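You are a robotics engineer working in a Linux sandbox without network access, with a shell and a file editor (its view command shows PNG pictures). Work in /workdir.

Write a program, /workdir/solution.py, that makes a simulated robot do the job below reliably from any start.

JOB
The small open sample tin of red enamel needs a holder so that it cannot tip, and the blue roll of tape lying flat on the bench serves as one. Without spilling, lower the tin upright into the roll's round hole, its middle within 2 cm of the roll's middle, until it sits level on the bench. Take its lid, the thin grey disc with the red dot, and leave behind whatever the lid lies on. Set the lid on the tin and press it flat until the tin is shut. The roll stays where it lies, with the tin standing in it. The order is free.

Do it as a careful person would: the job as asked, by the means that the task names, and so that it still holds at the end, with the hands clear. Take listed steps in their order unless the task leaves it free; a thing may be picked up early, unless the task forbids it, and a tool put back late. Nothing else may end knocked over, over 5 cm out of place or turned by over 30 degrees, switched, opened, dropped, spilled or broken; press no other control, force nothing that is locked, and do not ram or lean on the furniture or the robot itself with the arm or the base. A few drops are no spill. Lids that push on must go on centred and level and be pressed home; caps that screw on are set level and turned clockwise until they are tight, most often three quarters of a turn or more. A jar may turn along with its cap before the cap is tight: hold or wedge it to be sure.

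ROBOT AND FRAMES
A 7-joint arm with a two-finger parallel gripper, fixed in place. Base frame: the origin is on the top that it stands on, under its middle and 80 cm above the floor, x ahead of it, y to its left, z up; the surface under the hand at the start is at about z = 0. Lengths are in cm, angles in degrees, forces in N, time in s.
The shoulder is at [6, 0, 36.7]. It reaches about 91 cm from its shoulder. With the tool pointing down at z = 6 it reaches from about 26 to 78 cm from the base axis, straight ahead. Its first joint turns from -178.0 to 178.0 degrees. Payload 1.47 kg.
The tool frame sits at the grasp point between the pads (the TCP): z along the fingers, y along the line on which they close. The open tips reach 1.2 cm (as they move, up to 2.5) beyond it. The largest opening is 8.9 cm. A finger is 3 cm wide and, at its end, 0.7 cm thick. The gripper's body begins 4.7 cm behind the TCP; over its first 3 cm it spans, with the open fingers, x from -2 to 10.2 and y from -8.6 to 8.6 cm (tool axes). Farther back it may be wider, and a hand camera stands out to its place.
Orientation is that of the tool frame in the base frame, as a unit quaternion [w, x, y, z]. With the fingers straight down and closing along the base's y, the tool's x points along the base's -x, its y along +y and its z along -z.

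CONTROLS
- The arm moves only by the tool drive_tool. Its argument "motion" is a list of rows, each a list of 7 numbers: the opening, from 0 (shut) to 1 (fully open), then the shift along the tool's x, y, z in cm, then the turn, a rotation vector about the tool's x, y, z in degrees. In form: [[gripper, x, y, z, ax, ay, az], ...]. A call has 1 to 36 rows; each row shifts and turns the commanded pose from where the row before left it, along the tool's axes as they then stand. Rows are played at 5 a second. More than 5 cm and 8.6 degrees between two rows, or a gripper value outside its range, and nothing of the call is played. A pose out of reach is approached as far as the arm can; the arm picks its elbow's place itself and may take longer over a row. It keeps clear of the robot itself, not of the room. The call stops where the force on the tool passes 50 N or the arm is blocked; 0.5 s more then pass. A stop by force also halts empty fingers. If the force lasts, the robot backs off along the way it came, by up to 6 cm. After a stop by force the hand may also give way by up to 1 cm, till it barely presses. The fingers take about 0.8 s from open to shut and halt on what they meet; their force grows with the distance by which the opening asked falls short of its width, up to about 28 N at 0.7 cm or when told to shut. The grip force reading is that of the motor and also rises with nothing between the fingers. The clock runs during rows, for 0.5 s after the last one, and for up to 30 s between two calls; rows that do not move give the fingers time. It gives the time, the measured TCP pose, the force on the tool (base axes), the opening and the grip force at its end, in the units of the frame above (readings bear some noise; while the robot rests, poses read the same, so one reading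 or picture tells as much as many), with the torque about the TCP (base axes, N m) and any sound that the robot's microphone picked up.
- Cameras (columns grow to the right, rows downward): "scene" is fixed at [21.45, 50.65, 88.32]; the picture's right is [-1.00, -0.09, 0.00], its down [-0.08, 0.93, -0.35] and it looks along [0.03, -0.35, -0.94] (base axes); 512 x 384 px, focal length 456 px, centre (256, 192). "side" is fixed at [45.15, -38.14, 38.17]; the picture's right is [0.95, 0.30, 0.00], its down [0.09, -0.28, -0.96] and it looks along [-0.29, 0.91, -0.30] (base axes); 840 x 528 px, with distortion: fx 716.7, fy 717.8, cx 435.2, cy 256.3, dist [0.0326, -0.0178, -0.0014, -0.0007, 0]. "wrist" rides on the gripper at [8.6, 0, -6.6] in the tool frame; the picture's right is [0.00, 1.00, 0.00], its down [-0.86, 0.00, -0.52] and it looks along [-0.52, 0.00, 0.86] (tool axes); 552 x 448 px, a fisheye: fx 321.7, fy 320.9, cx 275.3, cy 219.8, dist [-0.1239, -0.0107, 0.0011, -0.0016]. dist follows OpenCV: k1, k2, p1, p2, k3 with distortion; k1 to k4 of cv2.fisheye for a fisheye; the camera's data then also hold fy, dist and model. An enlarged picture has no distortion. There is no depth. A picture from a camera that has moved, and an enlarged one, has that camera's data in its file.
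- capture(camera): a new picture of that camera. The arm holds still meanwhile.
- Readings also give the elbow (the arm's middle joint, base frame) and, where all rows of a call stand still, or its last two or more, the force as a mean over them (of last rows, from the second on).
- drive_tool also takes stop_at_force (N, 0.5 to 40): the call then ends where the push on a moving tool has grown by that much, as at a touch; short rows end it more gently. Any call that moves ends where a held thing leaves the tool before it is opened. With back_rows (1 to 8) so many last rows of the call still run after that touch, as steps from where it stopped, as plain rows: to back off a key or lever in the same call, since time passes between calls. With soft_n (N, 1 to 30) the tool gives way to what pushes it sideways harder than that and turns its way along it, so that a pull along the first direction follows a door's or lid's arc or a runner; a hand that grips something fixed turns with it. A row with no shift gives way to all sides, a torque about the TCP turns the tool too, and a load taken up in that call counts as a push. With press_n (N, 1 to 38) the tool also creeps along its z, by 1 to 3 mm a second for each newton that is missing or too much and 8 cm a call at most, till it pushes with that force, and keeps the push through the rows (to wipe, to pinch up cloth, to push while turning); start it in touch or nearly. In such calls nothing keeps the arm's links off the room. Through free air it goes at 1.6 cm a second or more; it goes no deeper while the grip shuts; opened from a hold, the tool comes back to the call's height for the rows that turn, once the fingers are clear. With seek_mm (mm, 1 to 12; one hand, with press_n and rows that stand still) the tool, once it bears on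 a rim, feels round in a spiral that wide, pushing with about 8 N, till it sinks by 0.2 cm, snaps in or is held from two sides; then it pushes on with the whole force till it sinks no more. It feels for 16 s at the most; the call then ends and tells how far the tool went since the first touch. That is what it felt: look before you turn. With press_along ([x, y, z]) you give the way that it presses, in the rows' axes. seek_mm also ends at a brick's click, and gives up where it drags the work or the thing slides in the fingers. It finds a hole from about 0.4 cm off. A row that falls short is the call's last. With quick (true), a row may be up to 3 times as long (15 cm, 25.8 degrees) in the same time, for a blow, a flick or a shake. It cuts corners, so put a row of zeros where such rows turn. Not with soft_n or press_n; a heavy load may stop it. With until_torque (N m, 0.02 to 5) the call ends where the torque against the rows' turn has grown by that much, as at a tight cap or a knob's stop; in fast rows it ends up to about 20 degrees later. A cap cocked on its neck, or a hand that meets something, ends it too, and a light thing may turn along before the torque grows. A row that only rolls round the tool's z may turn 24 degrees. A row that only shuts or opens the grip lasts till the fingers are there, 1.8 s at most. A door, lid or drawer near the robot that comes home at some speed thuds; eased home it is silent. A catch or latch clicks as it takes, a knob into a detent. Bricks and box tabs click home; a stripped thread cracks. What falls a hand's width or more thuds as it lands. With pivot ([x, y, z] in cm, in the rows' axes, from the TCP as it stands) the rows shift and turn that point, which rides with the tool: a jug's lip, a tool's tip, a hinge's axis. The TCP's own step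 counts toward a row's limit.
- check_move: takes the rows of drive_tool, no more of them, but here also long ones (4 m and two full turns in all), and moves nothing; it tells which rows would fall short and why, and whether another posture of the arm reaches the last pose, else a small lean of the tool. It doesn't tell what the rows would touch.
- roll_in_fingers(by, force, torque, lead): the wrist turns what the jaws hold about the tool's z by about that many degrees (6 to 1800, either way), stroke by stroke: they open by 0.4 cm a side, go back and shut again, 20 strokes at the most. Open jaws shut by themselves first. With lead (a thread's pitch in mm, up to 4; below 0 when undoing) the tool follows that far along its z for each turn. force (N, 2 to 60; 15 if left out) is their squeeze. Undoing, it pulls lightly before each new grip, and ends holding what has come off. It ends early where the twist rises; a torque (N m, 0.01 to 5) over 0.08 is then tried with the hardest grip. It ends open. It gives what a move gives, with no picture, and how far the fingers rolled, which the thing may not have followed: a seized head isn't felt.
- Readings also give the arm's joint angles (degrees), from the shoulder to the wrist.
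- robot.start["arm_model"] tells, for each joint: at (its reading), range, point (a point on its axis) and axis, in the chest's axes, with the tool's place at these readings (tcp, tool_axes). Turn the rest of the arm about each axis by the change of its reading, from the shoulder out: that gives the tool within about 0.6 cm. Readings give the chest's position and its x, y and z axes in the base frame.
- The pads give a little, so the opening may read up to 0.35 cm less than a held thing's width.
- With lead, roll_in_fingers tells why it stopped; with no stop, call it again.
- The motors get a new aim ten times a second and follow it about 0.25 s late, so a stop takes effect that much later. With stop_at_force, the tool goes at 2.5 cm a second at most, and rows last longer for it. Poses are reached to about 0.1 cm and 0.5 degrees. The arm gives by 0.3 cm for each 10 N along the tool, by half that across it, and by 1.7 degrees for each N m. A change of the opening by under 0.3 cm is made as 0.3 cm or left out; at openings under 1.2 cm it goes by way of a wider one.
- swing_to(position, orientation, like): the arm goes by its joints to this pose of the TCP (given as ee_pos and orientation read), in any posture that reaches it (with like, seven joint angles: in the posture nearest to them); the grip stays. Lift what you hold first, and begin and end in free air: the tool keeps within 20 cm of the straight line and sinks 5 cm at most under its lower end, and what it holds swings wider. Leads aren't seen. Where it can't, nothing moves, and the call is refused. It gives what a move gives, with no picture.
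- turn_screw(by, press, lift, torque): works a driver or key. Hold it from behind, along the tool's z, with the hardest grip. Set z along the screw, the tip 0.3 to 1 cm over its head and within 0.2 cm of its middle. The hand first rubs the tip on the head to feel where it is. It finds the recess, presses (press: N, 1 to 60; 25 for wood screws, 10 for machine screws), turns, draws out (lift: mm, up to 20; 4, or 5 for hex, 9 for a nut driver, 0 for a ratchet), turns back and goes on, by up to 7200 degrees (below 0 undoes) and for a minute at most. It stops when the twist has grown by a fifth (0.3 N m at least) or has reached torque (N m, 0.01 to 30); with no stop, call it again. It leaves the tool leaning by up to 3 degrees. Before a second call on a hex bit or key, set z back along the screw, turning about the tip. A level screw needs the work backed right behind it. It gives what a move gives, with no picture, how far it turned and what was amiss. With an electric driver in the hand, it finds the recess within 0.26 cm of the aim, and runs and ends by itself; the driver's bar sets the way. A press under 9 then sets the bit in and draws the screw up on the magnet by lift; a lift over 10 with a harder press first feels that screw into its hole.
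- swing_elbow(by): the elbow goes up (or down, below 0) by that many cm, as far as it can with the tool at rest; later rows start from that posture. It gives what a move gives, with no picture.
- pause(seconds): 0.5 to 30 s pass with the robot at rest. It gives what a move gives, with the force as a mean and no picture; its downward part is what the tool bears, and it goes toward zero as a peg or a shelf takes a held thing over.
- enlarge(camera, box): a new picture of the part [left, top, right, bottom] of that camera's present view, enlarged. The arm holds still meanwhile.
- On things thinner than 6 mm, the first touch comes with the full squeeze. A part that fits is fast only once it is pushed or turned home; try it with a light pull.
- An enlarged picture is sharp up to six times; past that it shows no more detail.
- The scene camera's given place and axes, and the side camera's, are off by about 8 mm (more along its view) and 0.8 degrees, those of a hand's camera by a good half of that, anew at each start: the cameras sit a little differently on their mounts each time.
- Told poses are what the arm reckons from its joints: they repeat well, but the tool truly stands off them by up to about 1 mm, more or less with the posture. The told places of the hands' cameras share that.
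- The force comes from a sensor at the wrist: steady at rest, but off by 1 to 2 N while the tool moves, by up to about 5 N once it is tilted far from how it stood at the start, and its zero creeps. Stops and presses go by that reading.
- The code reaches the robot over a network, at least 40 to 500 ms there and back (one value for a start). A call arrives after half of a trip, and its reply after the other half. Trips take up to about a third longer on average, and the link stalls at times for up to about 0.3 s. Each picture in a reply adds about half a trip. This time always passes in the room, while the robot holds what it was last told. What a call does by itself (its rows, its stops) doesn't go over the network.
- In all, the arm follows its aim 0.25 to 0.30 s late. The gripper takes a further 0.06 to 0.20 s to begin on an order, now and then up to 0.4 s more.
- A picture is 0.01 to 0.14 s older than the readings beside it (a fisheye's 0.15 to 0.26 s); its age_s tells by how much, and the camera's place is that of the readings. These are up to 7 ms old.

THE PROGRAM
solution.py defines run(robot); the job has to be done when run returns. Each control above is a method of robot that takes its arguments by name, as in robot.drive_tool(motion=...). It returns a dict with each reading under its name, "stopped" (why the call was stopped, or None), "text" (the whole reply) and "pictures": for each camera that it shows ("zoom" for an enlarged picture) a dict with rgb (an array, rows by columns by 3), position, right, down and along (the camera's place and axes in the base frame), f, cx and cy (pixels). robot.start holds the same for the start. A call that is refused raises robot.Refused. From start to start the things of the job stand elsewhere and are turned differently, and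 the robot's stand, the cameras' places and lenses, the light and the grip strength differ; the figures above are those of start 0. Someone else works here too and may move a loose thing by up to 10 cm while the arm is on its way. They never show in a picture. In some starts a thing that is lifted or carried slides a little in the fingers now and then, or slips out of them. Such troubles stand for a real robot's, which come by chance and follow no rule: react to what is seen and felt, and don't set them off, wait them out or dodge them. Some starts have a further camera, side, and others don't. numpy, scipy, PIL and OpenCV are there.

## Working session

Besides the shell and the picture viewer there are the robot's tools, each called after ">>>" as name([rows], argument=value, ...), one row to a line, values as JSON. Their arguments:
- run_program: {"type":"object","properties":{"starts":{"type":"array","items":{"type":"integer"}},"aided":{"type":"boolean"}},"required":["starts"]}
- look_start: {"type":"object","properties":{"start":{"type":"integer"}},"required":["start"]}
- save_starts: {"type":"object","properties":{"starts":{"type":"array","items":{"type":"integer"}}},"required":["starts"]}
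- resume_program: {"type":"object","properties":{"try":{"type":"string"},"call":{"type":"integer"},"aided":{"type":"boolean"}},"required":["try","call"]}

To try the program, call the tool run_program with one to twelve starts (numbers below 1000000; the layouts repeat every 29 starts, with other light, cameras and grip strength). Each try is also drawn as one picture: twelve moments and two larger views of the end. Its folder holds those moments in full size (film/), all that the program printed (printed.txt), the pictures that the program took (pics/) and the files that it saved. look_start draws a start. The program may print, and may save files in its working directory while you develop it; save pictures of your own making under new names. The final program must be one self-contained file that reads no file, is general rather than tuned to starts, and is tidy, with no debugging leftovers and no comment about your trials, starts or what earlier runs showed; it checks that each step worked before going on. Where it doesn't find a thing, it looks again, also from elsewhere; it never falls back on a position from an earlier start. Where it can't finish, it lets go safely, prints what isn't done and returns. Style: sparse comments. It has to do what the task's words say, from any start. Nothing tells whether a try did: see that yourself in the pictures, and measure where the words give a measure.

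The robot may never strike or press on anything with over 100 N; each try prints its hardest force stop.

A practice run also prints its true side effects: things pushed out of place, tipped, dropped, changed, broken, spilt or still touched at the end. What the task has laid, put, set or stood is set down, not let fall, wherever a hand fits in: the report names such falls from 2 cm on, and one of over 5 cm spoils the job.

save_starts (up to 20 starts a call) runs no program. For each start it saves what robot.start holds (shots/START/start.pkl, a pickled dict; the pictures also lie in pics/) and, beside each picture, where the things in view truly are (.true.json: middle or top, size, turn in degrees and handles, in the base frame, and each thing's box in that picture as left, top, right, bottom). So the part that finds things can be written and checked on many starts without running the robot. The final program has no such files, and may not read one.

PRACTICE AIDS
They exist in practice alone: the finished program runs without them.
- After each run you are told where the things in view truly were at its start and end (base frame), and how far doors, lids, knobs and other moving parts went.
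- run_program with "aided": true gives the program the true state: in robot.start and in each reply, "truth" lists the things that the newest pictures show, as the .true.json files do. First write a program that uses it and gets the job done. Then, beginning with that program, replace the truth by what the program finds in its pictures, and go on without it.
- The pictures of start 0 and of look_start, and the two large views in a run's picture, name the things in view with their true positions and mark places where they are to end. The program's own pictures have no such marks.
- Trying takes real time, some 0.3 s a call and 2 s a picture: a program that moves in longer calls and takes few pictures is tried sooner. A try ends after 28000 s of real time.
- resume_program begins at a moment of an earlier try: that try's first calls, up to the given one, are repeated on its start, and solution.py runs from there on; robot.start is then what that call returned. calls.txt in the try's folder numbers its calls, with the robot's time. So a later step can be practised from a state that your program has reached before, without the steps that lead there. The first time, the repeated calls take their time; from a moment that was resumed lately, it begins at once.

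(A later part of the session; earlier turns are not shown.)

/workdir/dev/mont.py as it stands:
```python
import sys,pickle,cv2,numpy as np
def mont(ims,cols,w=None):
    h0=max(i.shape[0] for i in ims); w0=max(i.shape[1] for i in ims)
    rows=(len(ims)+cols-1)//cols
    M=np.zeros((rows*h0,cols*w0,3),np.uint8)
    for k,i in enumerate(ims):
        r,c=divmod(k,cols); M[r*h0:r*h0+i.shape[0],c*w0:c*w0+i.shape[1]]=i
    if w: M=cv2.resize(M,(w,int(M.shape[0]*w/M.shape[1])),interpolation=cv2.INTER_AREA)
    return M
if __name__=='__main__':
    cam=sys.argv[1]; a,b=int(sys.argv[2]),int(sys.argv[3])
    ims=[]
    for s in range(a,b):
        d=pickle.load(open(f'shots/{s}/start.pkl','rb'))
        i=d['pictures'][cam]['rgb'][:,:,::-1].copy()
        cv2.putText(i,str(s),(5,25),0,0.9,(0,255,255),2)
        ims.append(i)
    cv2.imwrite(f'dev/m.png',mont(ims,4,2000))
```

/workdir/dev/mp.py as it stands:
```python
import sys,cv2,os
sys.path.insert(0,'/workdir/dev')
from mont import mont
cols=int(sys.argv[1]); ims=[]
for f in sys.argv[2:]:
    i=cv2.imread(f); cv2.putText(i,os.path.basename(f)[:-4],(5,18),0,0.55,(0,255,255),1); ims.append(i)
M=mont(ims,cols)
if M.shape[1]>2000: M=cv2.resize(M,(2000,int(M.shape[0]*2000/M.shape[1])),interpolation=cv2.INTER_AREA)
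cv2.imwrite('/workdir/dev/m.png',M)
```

```bash
cd /workdir; cat runs/005_start0/printed.txt | sed -e 's/the commanded pose now.*got//' | cut -c1-420; ls runs/005_start0/pics/*.png | xargs -n1 basename | tr '\n' ' '
```

```text
go ->[22.58 48.13 25.  ] 2.9 [22.62, 48.12, 24.92] [-0.001, 0.643, 0.766, -0.001] [-0.1, 0.2, 0.1] 8.87 0.0 [73.1, 12.3, -2.3, 115.0, 0.7, 52.7, -29.6] None 
go ->[22.58 48.13 10.  ] 5.2 [22.59, 48.09, 10.0] [0.0, 0.642, 0.767, 0.0] [0.0, 0.0, -0.1] 8.87 0.0 [74.2, 28.9, -3.2, 119.6, 3.0, 31.5, -31.3] None 
go ->[22.58 48.13  7.95] 6.9 [22.6, 48.17, 7.94] [0.0, 0.642, 0.767, 0.0] [-0.2, 0.1, 0.0] 8.87 0.1 [73.8, 31.9, -2.7, 119.1, 3.1, 29.0, -31.4] None 
   TRUTH [('small enamel tin', [38.7, 17.7, 3.6], 0, [0.0, 7.2], {'yaw': 118.0}), ('lid', [22.6, 48.1, 6.4], 0, [6.2, 6.6], {'yaw': 135.0}), ('kitchen timer', [22.6, 48.1, 1.7], 0, [0.0, 3.5], {'yaw': 135.0}), ('masking tape', [42.6, 35.8, 1.3], 0, [0.0, 2.5], {'yaw': 135.0})]
hand 0.85 9.3 [22.6, 48.16, 7.95] [-0.001, 0.642, 0.767, 0.001] [-0.2, 0.2, 0.0] 7.62 0.0 [73.8, 31.9, -2.8, 119.1, 3.1, 29.0, -31.4] None {'mean force': [-0.18, 0.07, 0.1]}
hand 0.76 10.9 [22.61, 48.17, 7.98] [-0.001, 0.642, 0.767, 0.001] [-0.1, -0.1, 0.7] 6.97 17.5 [73.8, 31.9, -2.8, 119.1, 3.1, 29.0, -31.3] None {'mean force': [-0.2, 0.0, 0.44]}
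   TRUTH [('small enamel tin', [38.7, 17.7, 3.6], 0, [0.0, 7.2], {'yaw': 118.0}), ('lid', [22.6, 48.1, 6.4], 0, [6.2, 6.6], {'yaw': 135.0}), ('kitchen timer', [22.6, 48.1, 1.7], 0, [0.0, 3.5], {'yaw': 135.0}), ('masking tape', [42.6, 35.8, 1.3], 0, [0.0, 2.5], {'yaw': 135.0})]
go ->[22.58 48.13 11.  ] 12.7 [22.57, 48.14, 10.91] [0.0, 0.642, 0.767, 0.0] [-0.1, 0.0, -0.3] 6.97 18.1 [73.8, 27.7, -2.8, 119.6, 2.5, 32.8, -30.9] None 
   TRUTH [('small enamel tin', [38.7, 17.7, 3.6], 0, [0.0, 7.2], {'yaw': 118.0}), ('lid', [22.6, 48.1, 9.3], 0, [9.1, 9.6], {'yaw': 135.0}), ('kitchen timer', [22.6, 48.1, 1.7], 0, [0.0, 3.5], {'yaw': 135.0}), ('masking tape', [42.6, 35.8, 1.3], 0, [0.0, 2.5], {'yaw': 135.0})]
go ->[38.63 17.77 11.  ] 16.4 [38.63, 17.79, 10.97] [-0.001, 0.642, 0.767, 0.001] [-0.1, -0.1, -0.4] 6.97 17.5 [44.4, 9.7, -14.7, 149.4, 6.9, 21.4, -76.6] None 
   TRUTH [('small enamel tin', [38.7, 17.7, 3.6], 0, [0.0, 7.2], {'yaw': 118.0}), ('lid', [38.6, 17.7, 9.4], 0, [9.2, 9.6], {'yaw': 134.0}), ('masking tape', [42.6, 35.8, 1.3], 0, [0.0, 2.5], {'yaw': 135.0}), ('kitchen timer', [22.6, 48.1, 1.7], 0, [0.0, 3.5], {'yaw': 135.0})]
go ->[38.63 17.77  7.5 ] 21.9 [38.69, 17.85, 9.06] [-0.001, 0.642, 0.767, -0.001] [0.1, 0.0, 0.3] 6.97 17.6 [43.0, 13.7, -12.7, 148.8, 9.8, 18.1, -78.7] stopped in row 21: the force on the tool changed by as much as was asked;  
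   TRUTH [('small enamel tin', [38.7, 17.7, 3.6], 0, [0.0, 7.2], {'yaw': 118.0}), ('lid', [38.7, 17.8, 7.5], 0, [7.3, 7.7], {'yaw': 134.0}), ('masking tape', [42.6, 35.8, 1.3], 0, [0.0, 2.5], {'yaw': 135.0}), ('kitchen timer', [22.6, 48.1, 1.7], 0, [0.0, 3.5], {'yaw': 135.0})]
hand 0.84 23.9 [38.68, 17.84, 9.05] [0.0, 0.642, 0.767, 0.0] [-0.1, 0.2, -0.1] 7.48 0.0 [43.0, 13.7, -12.6, 148.8, 9.8, 18.0, -78.7] None {'mean force': [-0.06, 0.01, -0.05]}
hand 1.0 25.4 [38.67, 17.84, 9.05] [0.0, 0.642, 0.767, 0.0] [-0.2, -0.1, -0.1] 8.87 0.1 [43.0, 13.8, -12.6, 148.8, 9.8, 18.0, -78.7] None {'mean force': [-0.13, 0.08, -0.09]}
   TRUTH [('small enamel tin', [38.7, 17.7, 3.6], 0, [0.0, 7.2], {'yaw': 118.0}), ('lid', [38.7, 17.7, 7.5], 0, [7.3, 7.7], {'yaw': 134.0}), ('masking tape', [42.6, 35.8, 1.3], 0, [0.0, 2.5], {'yaw': 135.0}), ('kitchen timer', [22.6, 48.1, 1.7], 0, [0.0, 3.5], {'yaw': 135.0})]
go ->[38.63 17.77 13.  ] 26.6 [38.66, 17.79, 12.92] [0.001, 0.641, 0.767, 0.001] [-0.1, 0.0, 0.1] 8.87 0.0 [44.7, 5.8, -15.5, 149.4, 3.7, 25.0, -74.3] None 
   TRUTH [('small enamel tin', [38.7, 17.7, 3.6], 0, [0.0, 7.2], {'yaw': 118.0}), ('lid', [38.7, 17.7, 7.5], 0, [7.3, 7.7], {'yaw': 134.0}), ('masking tape', [42.6, 35.8, 1.3], 0, [0.0, 2.5], {'yaw': 135.0}), ('kitchen timer', [22.6, 48.1, 1.7], 0, [0.0, 3.5], {'yaw': 135.0})]
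hand 0.0 28.9 [38.64, 17.76, 12.91] [0.0, 0.642, 0.767, -0.001] [-0.2, 0.1, 0.1] 0.0 22.8 [44.6, 5.8, -15.5, 149.4, 3.7, 25.1, -74.3] None {'mean force': [-0.22, 0.02, 0.02]}
go ->[38.63 17.77 10.6 ] 29.9 [38.65, 17.78, 10.54] [0.0, 0.642, 0.767, -0.001] [0.0, 0.2, -0.1] 0.0 23.4 [43.7, 10.6, -13.9, 149.2, 7.2, 20.8, -76.8] None 
go ->[38.63 17.77  8.5 ] 32.1 [38.6, 17.83, 10.1] [0.0, 0.642, 0.767, -0.001] [-0.1, 0.1, 0.8] 0.0 22.1 [43.4, 11.5, -13.4, 149.2, 7.8, 19.9, -77.2] stopped in row 8: the force on the tool changed by as much as was asked;  
press ->[38.63 17.77 10.  ] 33.0 [38.61, 17.83, 10.08] [0.0, 0.642, 0.767, -0.001] [-0.7, -0.6, 2.9] 0.0 22.1 [43.4, 11.5, -13.4, 149.1, 7.8, 19.9, -77.2] None 
press ->[38.63 17.77  9.9 ] 34.0 [38.61, 17.83, 10.05] [0.0, 0.642, 0.767, -0.001] [-1.6, -1.1, 5.7] 0.0 21.8 [43.4, 11.6, -13.3, 149.1, 7.9, 19.8, -77.3] None 
press ->[38.63 17.77  9.8 ] 34.9 [38.71, 17.87, 10.04] [0.0, 0.642, 0.767, 0.0] [-2.3, -1.4, 11.6] 0.0 22.2 [43.3, 11.7, -13.3, 149.1, 8.0, 19.7, -77.3] None 
press ->[38.63 17.77  9.7 ] 35.8 [38.71, 17.89, 10.03] [0.001, 0.642, 0.767, 0.001] [-2.0, -1.8, 10.2] 0.0 22.0 [43.4, 11.7, -13.3, 149.0, 7.9, 19.7, -77.2] None 
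press ->[38.63 17.77  9.6 ] 36.8 [38.71, 17.87, 10.01] [-0.001, 0.642, 0.767, 0.001] [-3.3, -1.2, 12.5] 0.0 21.7 [43.2, 11.7, -13.2, 149.1, 8.1, 19.7, -77.5] None 
press ->[38.63 17.77  9.5 ] 37.7 [38.73, 17.89, 10.01] [0.001, 0.642, 0.767, 0.001] [-3.7, -2.8, 15.8] 0.0 22.2 [43.3, 11.8, -13.3, 149.0, 8.0, 19.7, -77.3] None 
press ->[38.63 17.77  9.4 ] 38.7 [38.74, 17.9, 10.01] [0.001, 0.642, 0.767, 0.001] [-3.5, -2.8, 15.6] 0.0 22.2 [43.3, 11.8, -13.3, 149.0, 8.0, 19.7, -77.3] None 
press ->[38.63 17.77  9.3 ] 39.6 [38.75, 17.88, 9.99] [-0.001, 0.641, 0.767, 0.001] [-4.9, -2.1, 18.0] 0.0 21.6 [43.2, 11.8, -13.2, 149.0, 8.2, 19.7, -77.6] None 
press ->[38.63 17.77  9.2 ] 40.5 [38.75, 17.87, 9.95] [0.0, 0.642, 0.767, 0.0] [-5.7, -3.7, 20.0] 0.0 21.7 [43.3, 12.0, -13.2, 148.9, 8.1, 19.7, -77.4] None {'heard': 'snap'}
press ->[38.63 17.77  9.1 ] 41.5 [38.89, 17.99, 9.93] [0.001, 0.642, 0.767, 0.003] [-3.1, -2.2, 19.9] 0.0 22.4 [43.2, 12.1, -13.1, 148.8, 8.2, 19.3, -77.4] None 
press ->[38.63 17.77  9.  ] 42.4 [38.88, 17.99, 9.91] [0.001, 0.642, 0.767, 0.003] [-3.6, -2.4, 21.7] 0.0 21.9 [43.2, 12.2, -13.1, 148.8, 8.2, 19.3, -77.4] None 
press ->[38.63 17.77  8.9 ] 43.3 [38.91, 18.0, 9.91] [0.001, 0.642, 0.767, 0.002] [-6.0, -3.1, 25.4] 0.0 22.5 [43.2, 12.2, -13.1, 148.7, 8.3, 19.4, -77.5] None 
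press ->[38.63 17.77  8.8 ] 44.3 [38.88, 17.98, 9.89] [0.001, 0.642, 0.767, 0.002] [-5.7, -3.8, 27.4] 0.0 22.4 [43.2, 12.2, -13.1, 148.8, 8.3, 19.3, -77.5] None 
press ->[38.63 17.77  8.7 ] 45.2 [38.91, 18.0, 9.89] [0.001, 0.642, 0.767, 0.002] [-7.7, -4.2, 30.9] 0.0 21.7 [43.1, 12.3, -13.0, 148.6, 8.3, 19.4, -77.6] None 
   TRUTH [('small enamel tin', [39.0, 17.9, 3.6], 0, [0.0, 7.1], {'yaw': 118.0}), ('lid', [39.0, 17.9, 7.3], 0, [7.1, 7.5], {'yaw': 134.0}), ('masking tape', [42.6, 35.8, 1.3], 0, [0.0, 2.5], {'yaw': 135.0}), ('kitchen timer', [22.6, 48.1, 1.7], 0, [0.0, 3.5], {'yaw': 135.0})]
go ->[38.63 17.77 10.6 ] 46.6 [38.67, 17.82, 10.55] [0.0, 0.642, 0.767, 0.0] [-0.1, 0.1, -0.1] 0.0 22.6 [43.3, 10.6, -13.5, 149.2, 7.0, 20.7, -76.7] None 
go ->[38.63 17.77  8.5 ] 49.0 [38.65, 17.83, 9.97] [-0.001, 0.642, 0.767, -0.001] [-0.3, 0.2, 0.8] 0.0 22.2 [42.9, 11.8, -12.9, 149.1, 7.9, 19.6, -77.3] stopped in row 9: the force on the tool changed by as much as was asked;  
go ->[38.63 17.77 13.  ] 49.9 [38.61, 17.76, 12.9] [0.0, 0.641, 0.767, 0.0] [0.1, 0.1, 0.0] 0.0 22.8 [43.8, 5.7, -14.7, 149.5, 3.5, 25.0, -74.1] None 
hand 1.0 51.6 [38.66, 17.74, 12.98] [0.0, 0.642, 0.767, -0.001] [0.0, 0.3, 0.1] 8.87 0.0 [43.8, 5.6, -14.7, 149.3, 3.4, 25.3, -74.1] None {'mean force': [0.01, 0.16, 0.11]}
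   TRUTH [('small enamel tin', [38.8, 17.8, 3.6], 0, [0.0, 7.2], {'yaw': 118.0}), ('lid', [38.9, 17.9, 7.4], 0, [7.2, 7.6], {'yaw': 134.0}), ('masking tape', [42.6, 35.8, 1.3], 0, [0.0, 2.5], {'yaw': 135.0}), ('kitchen timer', [22.6, 48.1, 1.7], 0, [0.0, 3.5], {'yaw': 135.0})]
go ->[38.63 17.77  5.5 ] 54.5 [38.65, 17.8, 5.44] [0.0, 0.641, 0.767, -0.001] [0.2, 0.4, -0.2] 8.87 0.0 [38.4, 21.2, -7.3, 147.6, 13.1, 11.8, -81.3] None 
hand 0.85 55.9 [38.65, 17.81, 5.5] [0.0, 0.641, 0.767, -0.001] [0.0, -0.1, 0.2] 7.62 0.0 [38.5, 21.0, -7.3, 147.6, 13.0, 11.9, -81.3] None {'mean force': [-0.07, 0.09, 0.12]}
hand 0.7 57.6 [38.68, 17.82, 5.52] [0.0, 0.642, 0.767, 0.0] [0.8, 0.3, 0.7] 7.17 26.0 [38.5, 21.0, -7.3, 147.6, 13.0, 11.8, -81.2] None {'mean force': [0.54, 0.25, 0.49]}
   TRUTH [('small enamel tin', [38.7, 17.8, 3.6], 0, [0.0, 7.2], {'yaw': 118.0}), ('lid', [38.7, 17.9, 7.4], 0, [7.2, 7.6], {'yaw': 134.0}), ('masking tape', [42.6, 35.8, 1.3], 0, [0.0, 2.5], {'yaw': 135.0}), ('kitchen timer', [22.6, 48.1, 1.7], 0, [0.0, 3.5], {'yaw': 135.0})]
go ->[38.63 17.77  9.  ] 59.4 [38.56, 17.8, 8.99] [-0.001, 0.642, 0.767, -0.001] [0.0, 0.1, -2.5] 7.17 25.6 [41.3, 13.6, -11.1, 149.0, 8.5, 17.9, -77.8] None 
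pause 60.6 [38.6, 17.8, 8.98] [-0.001, 0.642, 0.767, -0.001] [0.1, -0.1, -2.3] 7.17 25.9 [41.2, 13.7, -11.0, 149.0, 8.6, 17.9, -77.8] None {'mean force': [-0.05, -0.05, -2.43]}
   TRUTH [('small enamel tin', [38.6, 17.8, 7.0], 0, [3.5, 10.6], {'yaw': 118.0}), ('lid', [38.6, 17.8, 10.8], 0, [10.6, 11.0], {'yaw': 134.0}), ('masking tape', [42.6, 35.8, 1.3], 0, [0.0, 2.5], {'yaw': 135.0}), ('kitchen timer', [22.6, 48.1, 1.7], 0, [0.0, 3.5], {'yaw': 135.0})]
go ->[42.53 35.82  9.  ] 64.2 [42.6, 35.83, 8.95] [0.0, 0.642, 0.767, -0.001] [0.0, 0.0, -2.5] 7.17 26.2 [52.6, 31.2, -8.0, 118.3, 8.1, 31.2, -61.4] None 
   TRUTH [('small enamel tin', [42.5, 35.9, 7.0], 0, [3.4, 10.6], {'yaw': 118.0}), ('lid', [42.6, 35.9, 10.8], 0, [10.6, 11.0], {'yaw': 134.0}), ('masking tape', [42.6, 35.8, 1.3], 0, [0.0, 2.5], {'yaw': 135.0}), ('kitchen timer', [22.6, 48.1, 1.7], 0, [0.0, 3.5], {'yaw': 135.0})]
go ->[42.53 35.82  5.  ] 70.9 [42.54, 35.84, 5.51] [-0.001, 0.642, 0.767, -0.001] [-0.1, 0.5, -2.1] 7.17 26.3 [52.9, 36.2, -8.0, 117.4, 10.5, 27.1, -63.1] stopped in row 26: the force on the tool changed by as much as was asked;  
   TRUTH [('small enamel tin', [42.5, 35.9, 3.6], 0, [0.0, 7.2], {'yaw': 117.0}), ('lid', [42.5, 35.9, 7.4], 0, [7.2, 7.6], {'yaw': 134.0}), ('masking tape', [42.6, 35.8, 1.3], 0, [0.0, 2.5], {'yaw': 135.0}), ('kitchen timer', [22.6, 48.1, 1.7], 0, [0.0, 3.5], {'yaw': 135.0})]
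hand 0.9 72.6 [42.56, 35.86, 5.51] [-0.001, 0.641, 0.767, -0.001] [-0.2, 0.6, -0.2] 8.02 0.0 [52.9, 36.2, -8.0, 117.4, 10.5, 27.1, -63.1] None {'mean force': [-0.17, 0.53, -0.74]}
hand 1.0 73.7 [42.56, 35.86, 5.5] [-0.001, 0.641, 0.767, -0.001] [-0.3, 0.4, -0.2] 8.87 0.1 [52.9, 36.2, -8.0, 117.4, 10.5, 27.1, -63.1] None {'mean force': [-0.2, 0.56, -0.22]}
go ->[42.53 35.82 18.  ] 75.8 [42.58, 35.83, 18.02] [0.0, 0.642, 0.767, 0.0] [-0.1, 0.2, -0.3] 8.87 0.1 [54.1, 19.7, -10.1, 117.8, 5.0, 42.9, -59.3] None 
   TRUTH [('small enamel tin', [42.6, 35.9, 3.6], 0, [0.0, 7.1], {'yaw': 117.0}), ('lid', [42.6, 35.9, 7.3], 0, [7.2, 7.5], {'yaw': 133.0}), ('masking tape', [42.6, 35.8, 1.3], 0, [0.0, 2.5], {'yaw': 135.0}), ('kitchen timer', [22.6, 48.1, 1.7], 0, [0.0, 3.5], {'yaw': 135.0})]
000_scene.png 000_side.png 000_wrist.png 005_zoom.png 009_zoom.png 011_zoom.png 012_zoom.png 015_zoom.png 016_zoom.png 019_zoom.png 020_zoom.png 023_zoom.png 025_zoom.png 026_zoom.png 048_zoom.png 054_zoom.png 055_zoom.png 060_zoom.png 064_zoom.png 065_zoom.png 066_wrist.png 068_zoom.png 069_zoom.png 070_wrist.png 073_zoom.png 077_zoom.png 079_zoom.png 
```

```bash
cd /workdir/runs/005_start0/pics; python3 /workdir/dev/mp.py 3 009_zoom.png 011_zoom.png 015_zoom.png 019_zoom.png 025_zoom.png 048_zoom.png 054_zoom.png 060_zoom.png 077_zoom.png; cp /workdir/dev/m.png /workdir/dev/m1.png;  python3 /workdir/dev/mp.py 4 012_zoom.png 016_zoom.png 020_zoom.png 026_zoom.png 055_zoom.png 069_zoom.png 070_wrist.png 079_zoom.png
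```

```text
(no output)
```

View /workdir/dev/m1.png

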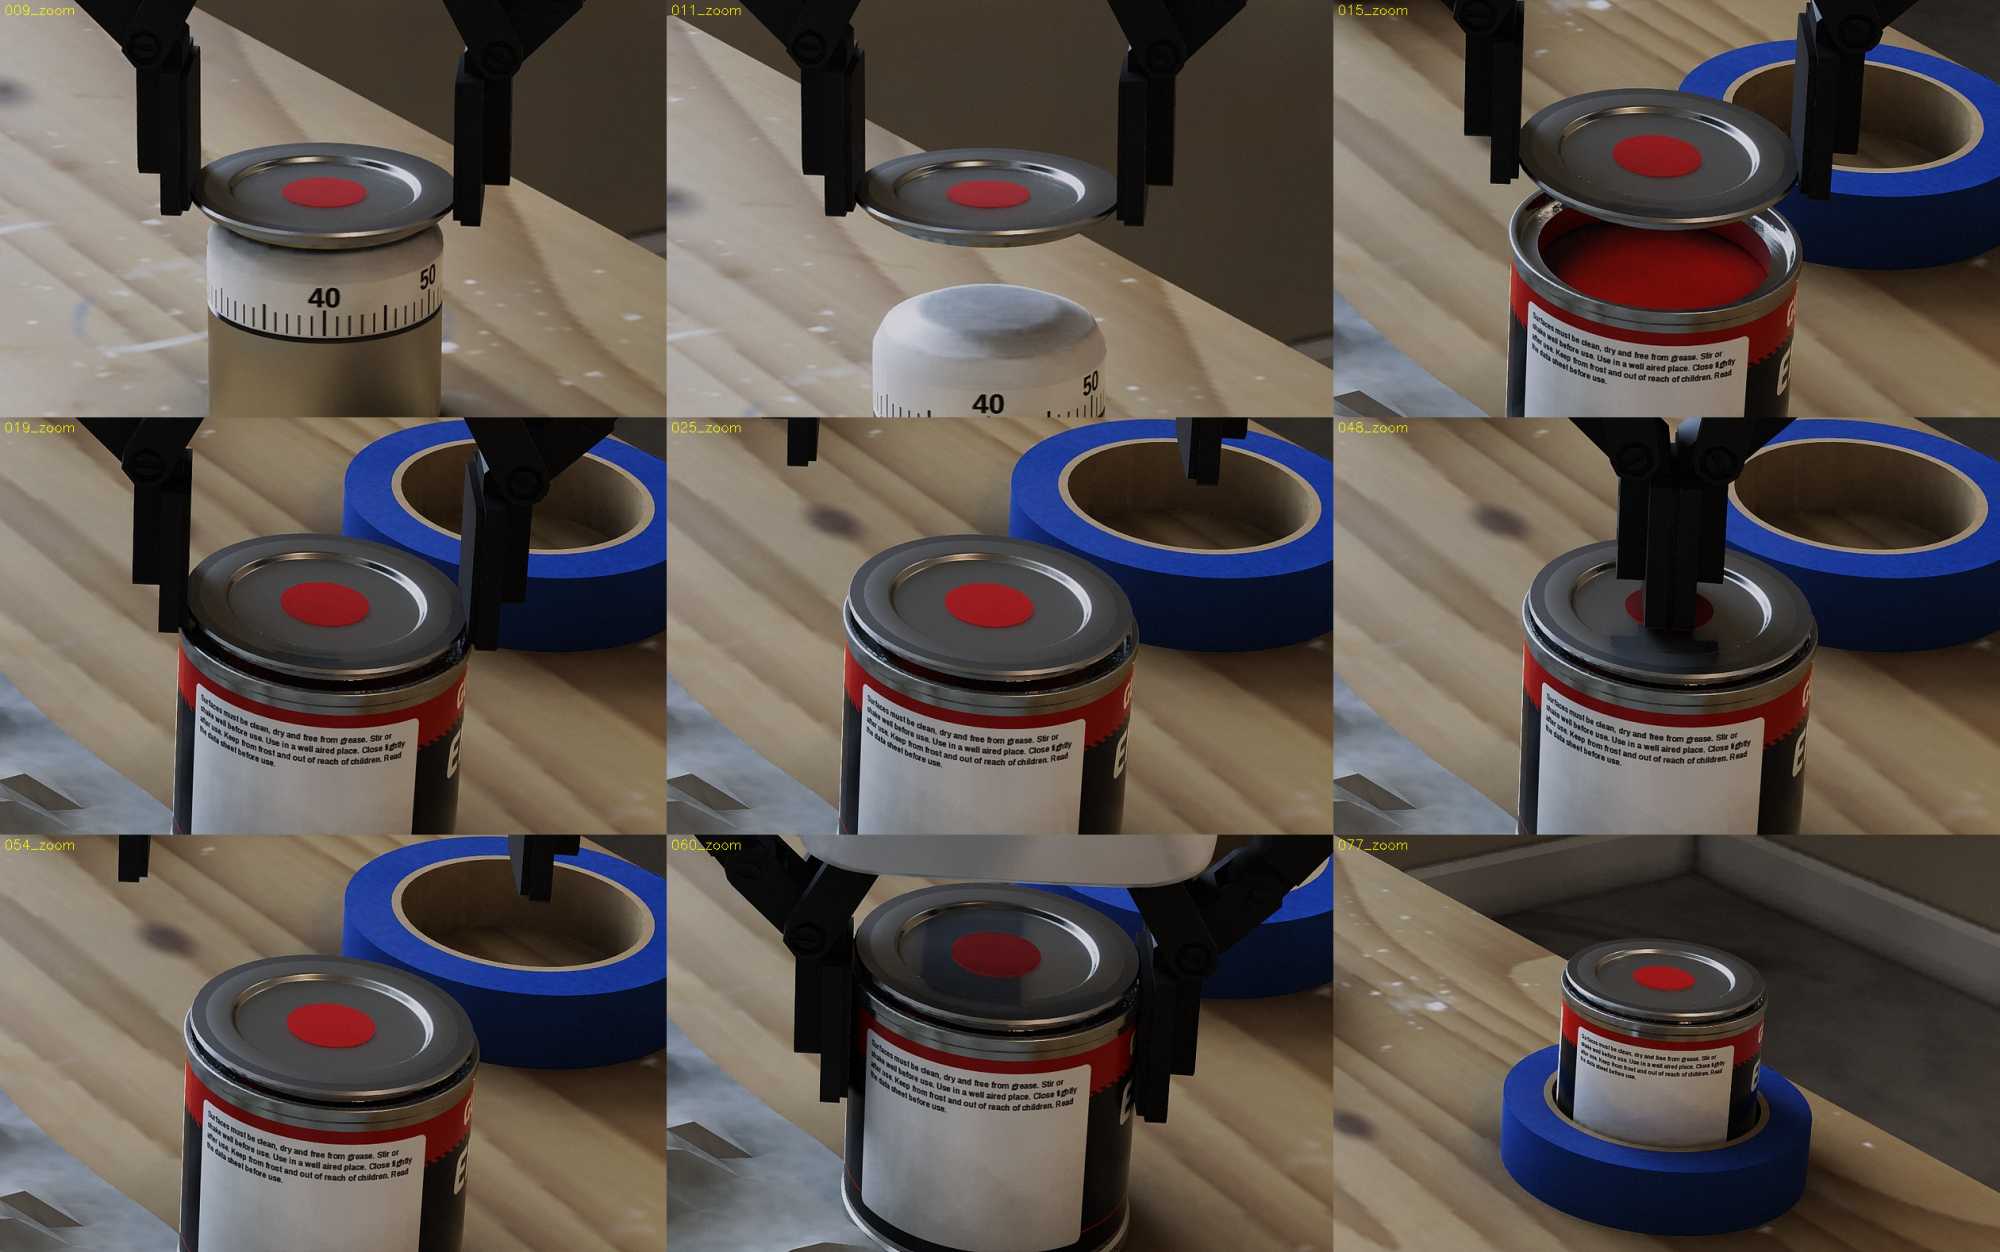

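View /workdir/dev/m.png

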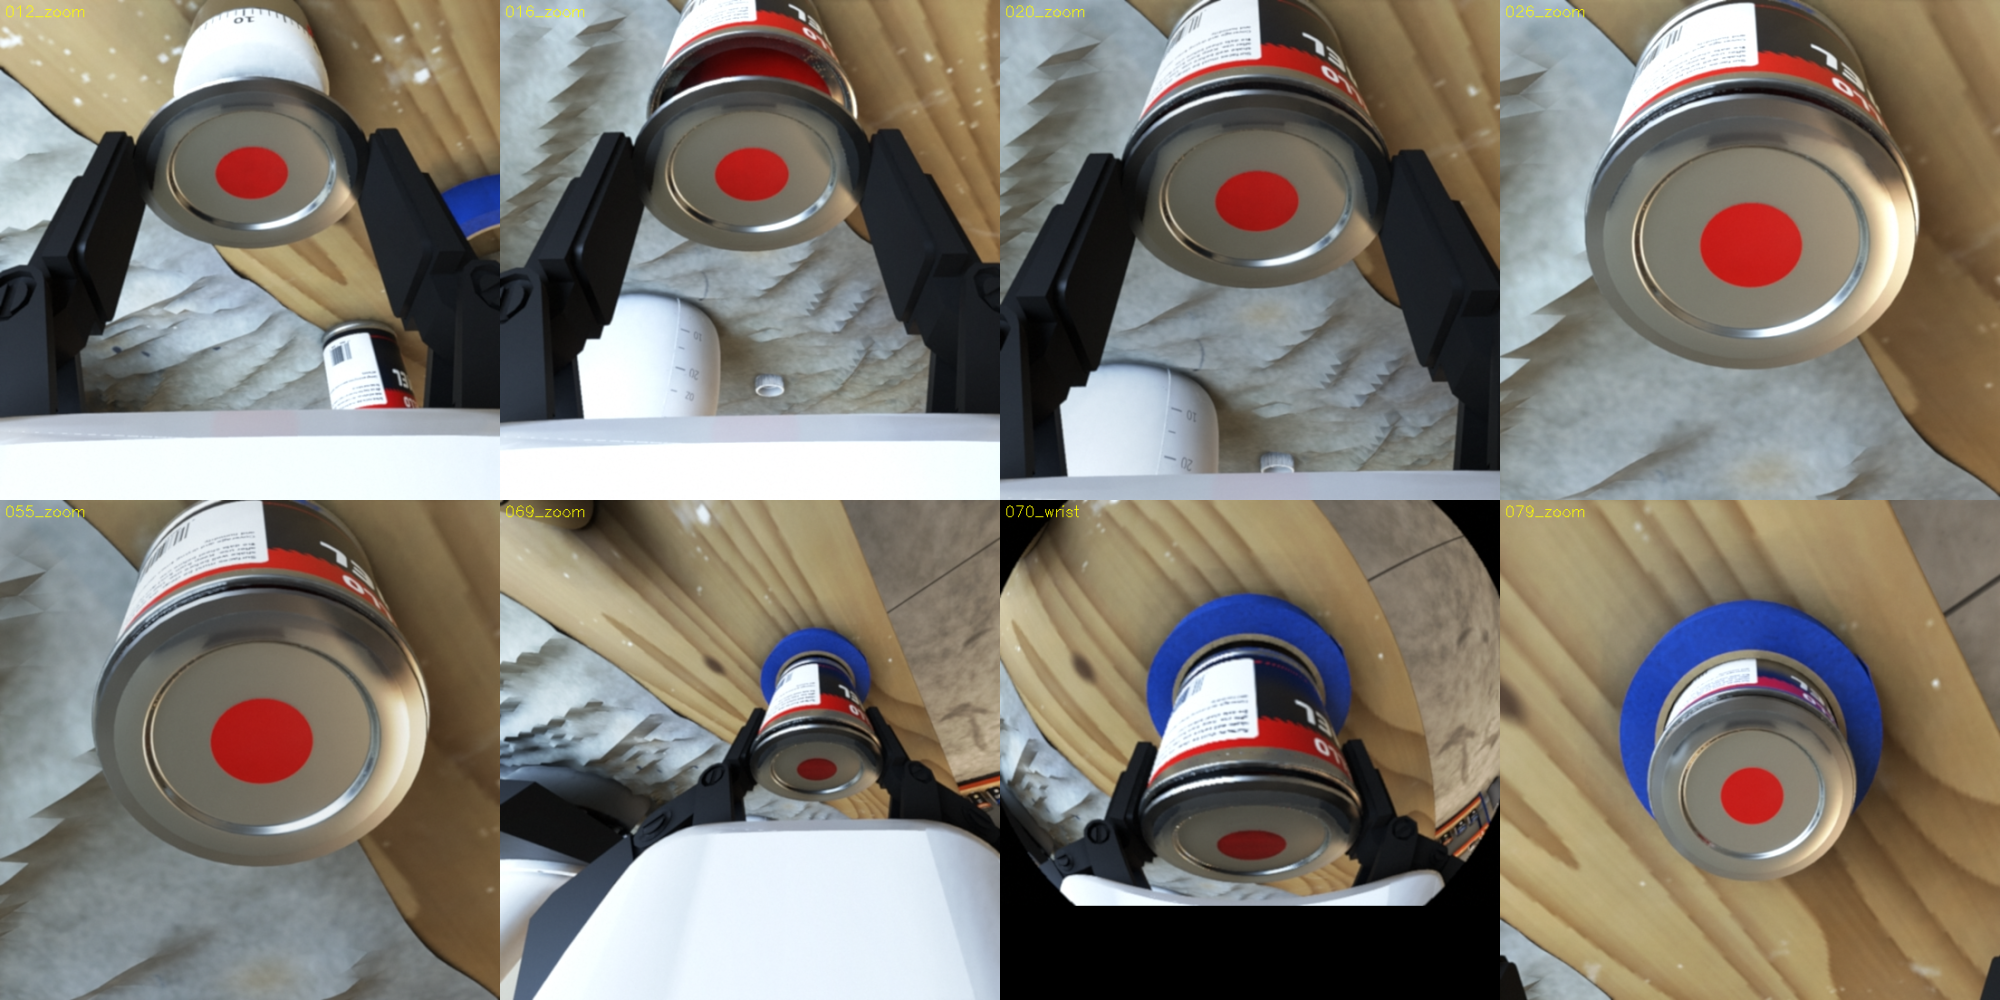

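```bash
cd /workdir; mkdir -p src; cat > src/a_head.py <<'E'
"""Shut the enamel tin with its lid, then stand it in the roll of tape.

The lid goes on first, so that the tin is never carried open. Lengths are in cm.
"""
from collections import namedtuple

import cv2
import numpy as np
from scipy.ndimage import gaussian_filter1d, map_coordinates
from scipy.optimize import least_squares
from scipy.spatial.transform import Rotation

UP = np.array([0.0, 0.0, 1.0])

# Each thing is measured by one coloured circle: the lid's dot, the tin's mouth, the roll's core.
CIRCLE = {"lid": 1.10, "tin": 2.94, "roll": 4.11}
OUTER = {"lid": 3.55, "tin": 3.6, "roll": 5.6, "support": 3.3}
MOUTH_Z = 6.75
ROLL_Z = 2.53
DOT_OVER_BASE = 0.24
DOT_Z_SHUT = 7.42
E
cat > src/b_vision.py <<'E'


# ---------------------------------------------------------------- vision

Circle = namedtuple("Circle", "centre normal view pixels")


def unit(v):
    return v / np.linalg.norm(v)


def flat(a, b):
    return float(np.hypot(a[0] - b[0], a[1] - b[1]))


def at(p, z):
    return np.array([p[0], p[1], z], float)


def slant(normal):
    return float(np.degrees(np.arccos(np.clip(normal[2], -1, 1))))


class View:
    """A picture with its camera; fix is the mount's error (shift, turn in degrees) in camera axes."""

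    def __init__(self, pic, fix=None):
        self.pic = pic
        self.place = np.array(pic["position"], float)
        self.axes = np.array([pic["right"], pic["down"], pic["along"]], float).T
        if fix is not None:
            self.place = self.place + self.axes @ fix[:3]
            self.axes = self.axes @ Rotation.from_rotvec(fix[3:6], degrees=True).as_matrix()
        self.focal = np.array([pic["f"], pic.get("fy", pic["f"])])
        self.middle = np.array([pic["cx"], pic["cy"]])
        self.size = np.array(pic["rgb"].shape[1::-1])

    def project(self, points):
        c = (points - self.place) @ self.axes
        xy = c[..., :2] / np.maximum(c[..., 2:], 1e-3)
        r = np.maximum(np.linalg.norm(xy, axis=-1, keepdims=True), 1e-9)
        k = self.pic.get("dist")
        if self.pic.get("model") == "fisheye":
            t = np.arctan(r)
            xy = xy / r * t * (1 + k[0] * t**2 + k[1] * t**4 + k[2] * t**6 + k[3] * t**8)
        elif k is not None:
            r = np.minimum(r, 1.0)
            xy = xy * (1 + k[0] * r**2 + k[1] * r**4 + k[4] * r**6)
        return self.middle + self.focal * xy

    def sample(self, image, points):
        """The image's values where the points appear; NaN outside the picture."""
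        uv = self.project(points)
        return map_coordinates(image, [uv[..., 1], uv[..., 0]], order=1, cval=np.nan)

    def rays(self, pixels):
        """Lines of sight of an enlarged (undistorted) picture."""
        return np.c_[(pixels - self.middle) / self.focal, np.ones(len(pixels))] @ self.axes.T

    def on_plane(self, pixels, point, normal=UP):
        d = self.rays(pixels)
        return self.place + d * ((point - self.place) @ normal / (d @ normal))[:, None]

    def colours(self):
        """Soft masks of red, blue and grey."""
        r, g, b = np.moveaxis(self.pic["rgb"].astype(np.float32), 2, 0)
        high, low = np.maximum(np.maximum(r, g), b), np.minimum(np.minimum(r, g), b)
        return {"red": np.clip(((r - g - abs(g - b)) / (r + 15) - 0.16) / 0.14, 0, 1),
                "blue": np.clip(((b - np.maximum(r, g)) / (b + 15) - 0.14) / 0.14, 0, 1),
                "grey": np.clip((0.45 - (high - low) / (high + 15)) / 0.15, 0, 1)}


# Rings of (colour, inner radius, outer radius, weight) as seen from above, and the least score.
PATTERN = {
    "roll": ([("blue", 4.3, 5.4, 1), ("blue", 0, 3.5, -1), ("blue", 7.5, 9, -1)], 0.42),
    "tin": ([("red", 0, 2.7, 1), ("red", 3.1, 3.6, -0.7)], 0.5),
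    "lid": ([("red", 0, 0.9, 1), ("red", 1.5, 3.2, -3), ("grey", 1.6, 3.2, 0.5)], 1.0),
}


def detect(view, kind, heights, near, span, cell):
    """Best match of a thing's pattern within span of near, as (score, position)."""
    rings, _ = PATTERN[kind]
    colours = view.colours()
    pad = int(np.ceil(max(ring[2] for ring in rings) / cell))
    n = int(span / cell) + pad
    x, y = np.meshgrid(*[np.arange(-n, n + 1) * cell] * 2)
    radius = np.hypot(x, y)[n - pad:n + pad + 1, n - pad:n + pad + 1]
    best = (-1.0, None)
    for z in heights:
        grid = np.dstack([x + near[0], y + near[1], np.full_like(x, z)])
        top = {c: np.nan_to_num(view.sample(colours[c], grid)) for c in {ring[0] for ring in rings}}
        score = 0
        for colour, inner, outer, weight in rings:
            kernel = ((radius >= inner) & (radius <= outer)).astype(np.float32)
            score = score + weight * cv2.filter2D(top[colour], -1, kernel / kernel.sum())
        score[(np.hypot(x, y) > span) | (np.hypot(grid[..., 0], grid[..., 1]) < 20)] = -1
        peak = np.unravel_index(np.argmax(score), score.shape)
        if score[peak] > best[0]:
            best = (float(score[peak]), grid[peak])
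    return best


def trace(view, kind, centre, normal, band):
    """Pixels of the colour edge that runs within band of a thing's circle."""
    rgb = view.pic["rgb"].astype(np.float32)
    level = rgb[..., 0] - rgb[..., 2 if kind == "roll" else 1]
    side = unit(np.cross(normal, [0, 1, 0]))
    angle = np.linspace(0, 2 * np.pi, 180, endpoint=False)
    spokes = np.outer(np.cos(angle), side) + np.outer(np.sin(angle), np.cross(normal, side))
    along = CIRCLE[kind] + np.arange(-band, band, 0.01)
    profile = view.sample(level, centre + along[None, :, None] * spokes[:, None, :])
    fall = np.nan_to_num(-gaussian_filter1d(profile, 2.5, axis=1, order=1, mode="nearest"))
    peak = np.clip(fall.argmax(axis=1), 1, len(along) - 2)
    before, top, after = (fall[np.arange(len(angle)), peak + k] for k in (-1, 0, 1))
    shift = np.clip(0.5 * (before - after) / np.minimum(before - 2 * top + after, -1e-6), -1, 1)
    edge = (along[peak] + 0.01 * shift)[:, None]
    mask = view.colours()["blue" if kind == "roll" else "red"]
    inside, outside = (view.sample(mask, centre + (edge + d) * spokes) for d in (-0.13, 0.13))
    contrast = outside - inside if kind == "roll" else inside - outside
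    return view.project(centre + edge * spokes)[contrast > 0.5]


def misfit(view, pixels, centre, normal, radius):
    return np.linalg.norm(view.on_plane(pixels, centre, normal) - centre, axis=1) - radius


def fit_ring(view, kind, guess, least, slack=0.06):
    """The level circle of the tin or the roll near guess; least is the share that must be seen."""
    centre, radius = np.array(guess, float), CIRCLE[kind]
    pixels = trace(view, kind, centre, UP, 0.8)
    if len(pixels) < 180 * least:
        return None
    steps = np.arange(-0.8, 0.81, 0.04)
    trials = centre[:2] + np.dstack(np.meshgrid(steps, steps)).reshape(-1, 2)
    off = np.linalg.norm(view.on_plane(pixels, centre)[None, :, :2] - trials[:, None], axis=2) - radius
    centre[:2] = trials[np.exp(-(off / slack) ** 2).sum(axis=1).argmax()]
    pixels = trace(view, kind, centre, UP, 0.1 + 2 * slack)
    for limit in (2 * slack, slack):
        pixels = pixels[abs(misfit(view, pixels, centre, UP, radius)) < limit]
        if len(pixels) < 180 * least:
            return None
        centre[:2] = least_squares(lambda c: misfit(view, pixels, at(c, guess[2]), UP, radius),
                                   centre[:2], loss="soft_l1", f_scale=slack / 3).x
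    return Circle(centre, UP, view, pixels)


def fit_dot(view, guess, within):
    """Place and normal of the lid's dot, whose true size gives its distance."""
    radius = CIRCLE["lid"]
    colours = view.colours()
    mask = (cv2.GaussianBlur(colours["red"], (0, 0), 1.5) > 0.5).astype(np.uint8)
    found = []
    for outline in cv2.findContours(mask, cv2.RETR_EXTERNAL, cv2.CHAIN_APPROX_NONE)[0]:
        if cv2.contourArea(outline) < 150:
            continue
        outline = outline[:, 0].astype(float)
        spot = view.on_plane(outline, guess)
        middle = (spot.max(axis=0) + spot.min(axis=0)) / 2
        centre = view.place + (middle - view.place) * radius / np.linalg.norm(spot - middle, axis=1).mean()
        if np.linalg.norm(centre - guess) > within + 3:
            continue

        def solve(pixels, start):
            return least_squares(lambda v: misfit(view, pixels, v[:3], unit(np.r_[v[3:], 1]), radius),
                                 start, loss="soft_l1", f_scale=0.02)

        pose = solve(outline[::max(1, len(outline) // 120)], np.r_[centre, 0, 0]).x
        pixels = trace(view, "lid", pose[:3], unit(np.r_[pose[3:], 1]), 0.25)
        if len(pixels) < 110:
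            continue
        fit = solve(pixels, pose)
        good = abs(fit.fun) < 0.03
        if good.sum() >= 110 and np.linalg.norm(fit.x[:3] - guess) < within:
            found.append(Circle(fit.x[:3], unit(np.r_[fit.x[3:], 1]), view, pixels[good]))
    return min(found, key=lambda c: np.linalg.norm(c.centre - guess), default=None)


def adjust(circles, kind, fix=None):
    """One level circle through several views, and the camera's fix unless that is given.

    Returns the circle's centre, the fix and the worst view's median misfit.
    """
    def parts(v):
        mount = v[4:] if fix is None else fix
        return [misfit(View(c.view.pic, mount), c.pixels, v[:3], UP, v[3]) for c in circles]

    start = np.r_[circles[-1].centre, CIRCLE[kind], np.zeros(6 if fix is None else 0)]
    pull = np.r_[0, 0, 0.02, 2.0, [0.02] * (len(start) - 4)]
    v = least_squares(lambda v: np.r_[np.concatenate(parts(v)), pull * (v - start)],
                      start, loss="soft_l1", f_scale=0.03).x
    return v[:3], (v[4:] if fix is None else fix), max(np.median(abs(p)) for p in parts(v))
E
cat > dev/t_detect.py <<'E'
import pickle,json,glob,os,time
exec(open('src/a_head.py').read()+open('src/b_vision.py').read())
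L={}
for s in sorted(int(x) for x in os.listdir('shots')):
    for f in glob.glob(f'shots/{s}/pics/*.true.json'):
        for t in json.load(open(f))['things']:
            L.setdefault(s%29,{})[t['name']]=t
for k,v in L.items():
    b=v['paint bench']; a=np.radians(b['yaw'])
    v.setdefault('lid',{'centre':[b['centre'][0]+48*np.cos(a)+40*np.sin(a),b['centre'][1]+48*np.sin(a)-40*np.cos(a),6.4]})
N={'roll':'masking tape','tin':'small enamel tin','lid':'lid'}
H={'roll':[2.53],'tin':[6.75],'lid':[6.45]}
for s in sorted(int(x) for x in os.listdir('shots')):
    d=pickle.load(open(f'shots/{s}/start.pkl','rb')); line=f'{s:3d}'
    for cam in ('scene','wrist'):
        v=View(d['pictures'][cam]); line+=' | '
        for k in N:
            t=time.time()
            sc,p=detect(v,k,H[k],[40,0],70,0.3)
            tr=L[s%29].get(N[k]); e=flat(p,tr['centre']) if tr else -1
            flag='!!' if (sc>PATTERN[k][1] and e>4) else ('--' if sc<=PATTERN[k][1] else '  ')
            line+=f' {k} {sc:4.2f} {e:4.1f}{flag}'
    print(line)
print(time.time()-t)
E
python3 dev/t_detect.py
```

```text
  0 |  roll 1.00  1.0   tin 0.99  1.0   lid 1.50  1.3   |  roll 0.94  0.5   tin 0.56 47.3!! lid 1.50  0.6  
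  1 |  roll 1.00  1.3   tin 1.00  1.1   lid 1.50  1.1   |  roll 1.00  0.8   tin 1.00  0.2   lid 1.40  0.7  
  2 |  roll 1.00  2.5   tin 0.98  2.6   lid 1.49  2.5   |  roll 1.00  0.6   tin 0.98  0.7   lid 0.99 109.4--
  3 |  roll 1.00  0.6   tin 0.98  0.6   lid 1.49  0.9   |  roll 0.96  0.4   tin 0.79  0.5   lid 1.50  0.9  
  4 |  roll 0.87  2.2   tin 0.99  2.1   lid 1.49  2.4   |  roll 1.00  0.3   tin 0.94  0.5   lid 1.50  0.5  
  5 |  roll 1.00  1.8   tin 0.99  1.9   lid 1.50  1.3   |  roll 0.53  0.8   tin 1.00  0.4   lid 0.83 99.1--
  6 |  roll 1.00  1.2   tin 0.89  1.3   lid 1.50  1.4   |  roll 0.99  0.7   tin 0.85  1.0   lid 1.50  0.6  
  7 |  roll 1.00 -1.0   tin 0.98  1.4   lid 1.50  1.2   |  roll 0.44 -1.0   tin 0.83  0.7   lid 1.22  0.3  
  8 |  roll 1.00  2.3   tin 0.98  2.9   lid 1.50  1.8   |  roll 0.93  1.7   tin 0.76  3.8   lid 1.50  0.8  
  9 |  roll 1.00  0.3   tin 0.99  0.6   lid 1.42  0.4   |  roll 1.00  0.2   tin 0.87  1.1   lid 1.50  0.2  
 10 |  roll 1.00  0.8   tin 0.99  0.8   lid 1.49  0.8   |  roll 1.00  0.6   tin 0.98  0.6   lid 1.36  0.9  
 11 |  roll 0.86  0.5   tin 0.91  0.3   lid 1.49  0.4   |  roll 1.00  0.2   tin 1.00  0.1   lid 0.50 108.8--
 12 |  roll 0.89  2.1   tin 0.97  1.7   lid 1.49  2.2   |  roll 1.00  0.4   tin 0.68  1.0   lid 0.57 18.8--
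 13 |  roll 1.00  2.3   tin 0.99  1.9   lid 1.50  2.4   |  roll 1.00  0.1   tin 0.95  0.2   lid 1.50  0.2  
 14 |  roll 0.69  1.7   tin 0.98  1.4   lid 1.50  1.3   |  roll 0.99  0.5   tin 0.96  0.1   lid 1.50  0.6  
 15 |  roll 0.99  1.1   tin 0.99  1.6   lid 1.39  1.0   |  roll 1.00  0.7   tin 0.96  0.4   lid 1.50  0.8  
 16 |  roll 0.99  0.9   tin 0.99  0.2   lid 1.36  1.1   |  roll 0.68  0.9   tin 0.24 45.4-- lid 1.43  0.4  
 17 |  roll 1.00  0.7   tin 0.99  0.5   lid 1.46  0.7   |  roll 1.00  1.0   tin 0.80  1.6   lid 1.50  0.4  
 18 |  roll 0.77  0.8   tin 0.99  0.5   lid 1.50  0.9   |  roll 1.00  0.3   tin 0.98  0.8   lid 1.50  0.1  
 19 |  roll 1.00 -1.0   tin 0.98  1.6   lid 1.50  1.2   |  roll 0.98 -1.0   tin 0.98  0.8   lid 0.50 106.9--
 20 |  roll 0.99  0.4   tin 0.98  0.5   lid 1.50  0.2   |  roll 1.00  0.1   tin 1.00  0.1   lid 1.23  0.6  
 21 |  roll 1.00  0.7   tin 0.98  0.5   lid 1.49  1.0   |  roll 0.99  0.8   tin 0.98  1.3   lid 1.50  0.5  
 22 |  roll 1.00 -1.0   tin 1.00  0.6   lid 1.50  0.5   |  roll 0.60 -1.0   tin 0.92  0.4   lid 1.35  0.5  
 23 |  roll 1.00  0.5   tin 0.98  0.7   lid 1.49  0.9   |  roll 1.00  0.4   tin 0.98  0.7   lid 1.49  0.1  
 24 |  roll 1.00 -1.0   tin 0.98  0.6   lid 1.50  0.7   |  roll 0.39 -1.0-- tin 1.00  0.7   lid 0.50 39.1--
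 25 |  roll 1.00  1.1   tin 0.96  1.2   lid 1.50  0.9   |  roll 1.00  0.4   tin 0.98  0.5   lid 1.47  0.4  
 26 |  roll 1.00  1.1   tin 0.96  1.5   lid 1.48  1.1   |  roll 1.00  0.1   tin 1.00  0.4   lid 0.56  9.3--
 27 |  roll 1.00 -1.0   tin 0.96  2.0   lid 1.49  2.2   |  roll 0.40 -1.0-- tin 0.33  2.9-- lid 0.87 58.7--
 28 |  roll 1.00  0.0   tin 0.97  0.6   lid 1.50  0.4   |  roll 1.00  0.3   tin 1.00  0.3   lid 1.42  0.3  
 29 |  roll 1.00  1.2   tin 0.99  1.3   lid 1.49  1.4   |  roll 1.00  0.4   tin 0.98  0.8   lid 1.20 99.4!!
 30 |  roll 1.00  1.2   tin 1.00  0.9   lid 1.50  1.0   |  roll 0.99  1.2   tin 0.95  0.9   lid 0.50  6.7--
 31 |  roll 0.73  1.4   tin 0.97  1.8   lid 1.40  1.6   |  roll 1.00  0.1   tin 0.23  1.1-- lid 1.42  0.4  
 32 |  roll 1.00  0.9   tin 0.99  0.7   lid 1.50  1.2   |  roll 0.99  0.7   tin 0.91  0.8   lid 1.49  0.4  
 33 |  roll 1.00  0.3   tin 0.98  0.6   lid 1.50  0.2   |  roll 1.00  0.3   tin 0.95  0.5   lid 1.50  0.3  
 34 |  roll 1.00  0.3   tin 1.00  0.5   lid 1.50  0.5   |  roll 0.99  1.6   tin 0.98  1.5   lid 0.52 75.6--
 35 |  roll 0.92  0.4   tin 0.99  0.5   lid 1.49  0.3   |  roll 1.00  0.4   tin 0.80  1.0   lid 1.50  0.4  
 36 |  roll 1.00 -1.0   tin 0.99  0.2   lid 1.49  0.4   |  roll 0.15 -1.0-- tin 0.28  5.3-- lid 1.33 22.9!!
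 37 |  roll 1.00  0.7   tin 1.00  0.7   lid 1.46  0.5   |  roll 0.97  0.6   tin 0.86  1.7   lid 1.50  0.2  
 38 |  roll 1.00  0.8   tin 1.00  0.2   lid 1.49  0.4   |  roll 0.97  0.6   tin 0.86  0.4   lid 1.50  0.4  
 39 |  roll 0.99  1.0   tin 0.98  1.3   lid 1.50  1.0   |  roll 1.00  0.7   tin 1.00  1.1   lid 1.49  1.0  
0.09394168853759766
```

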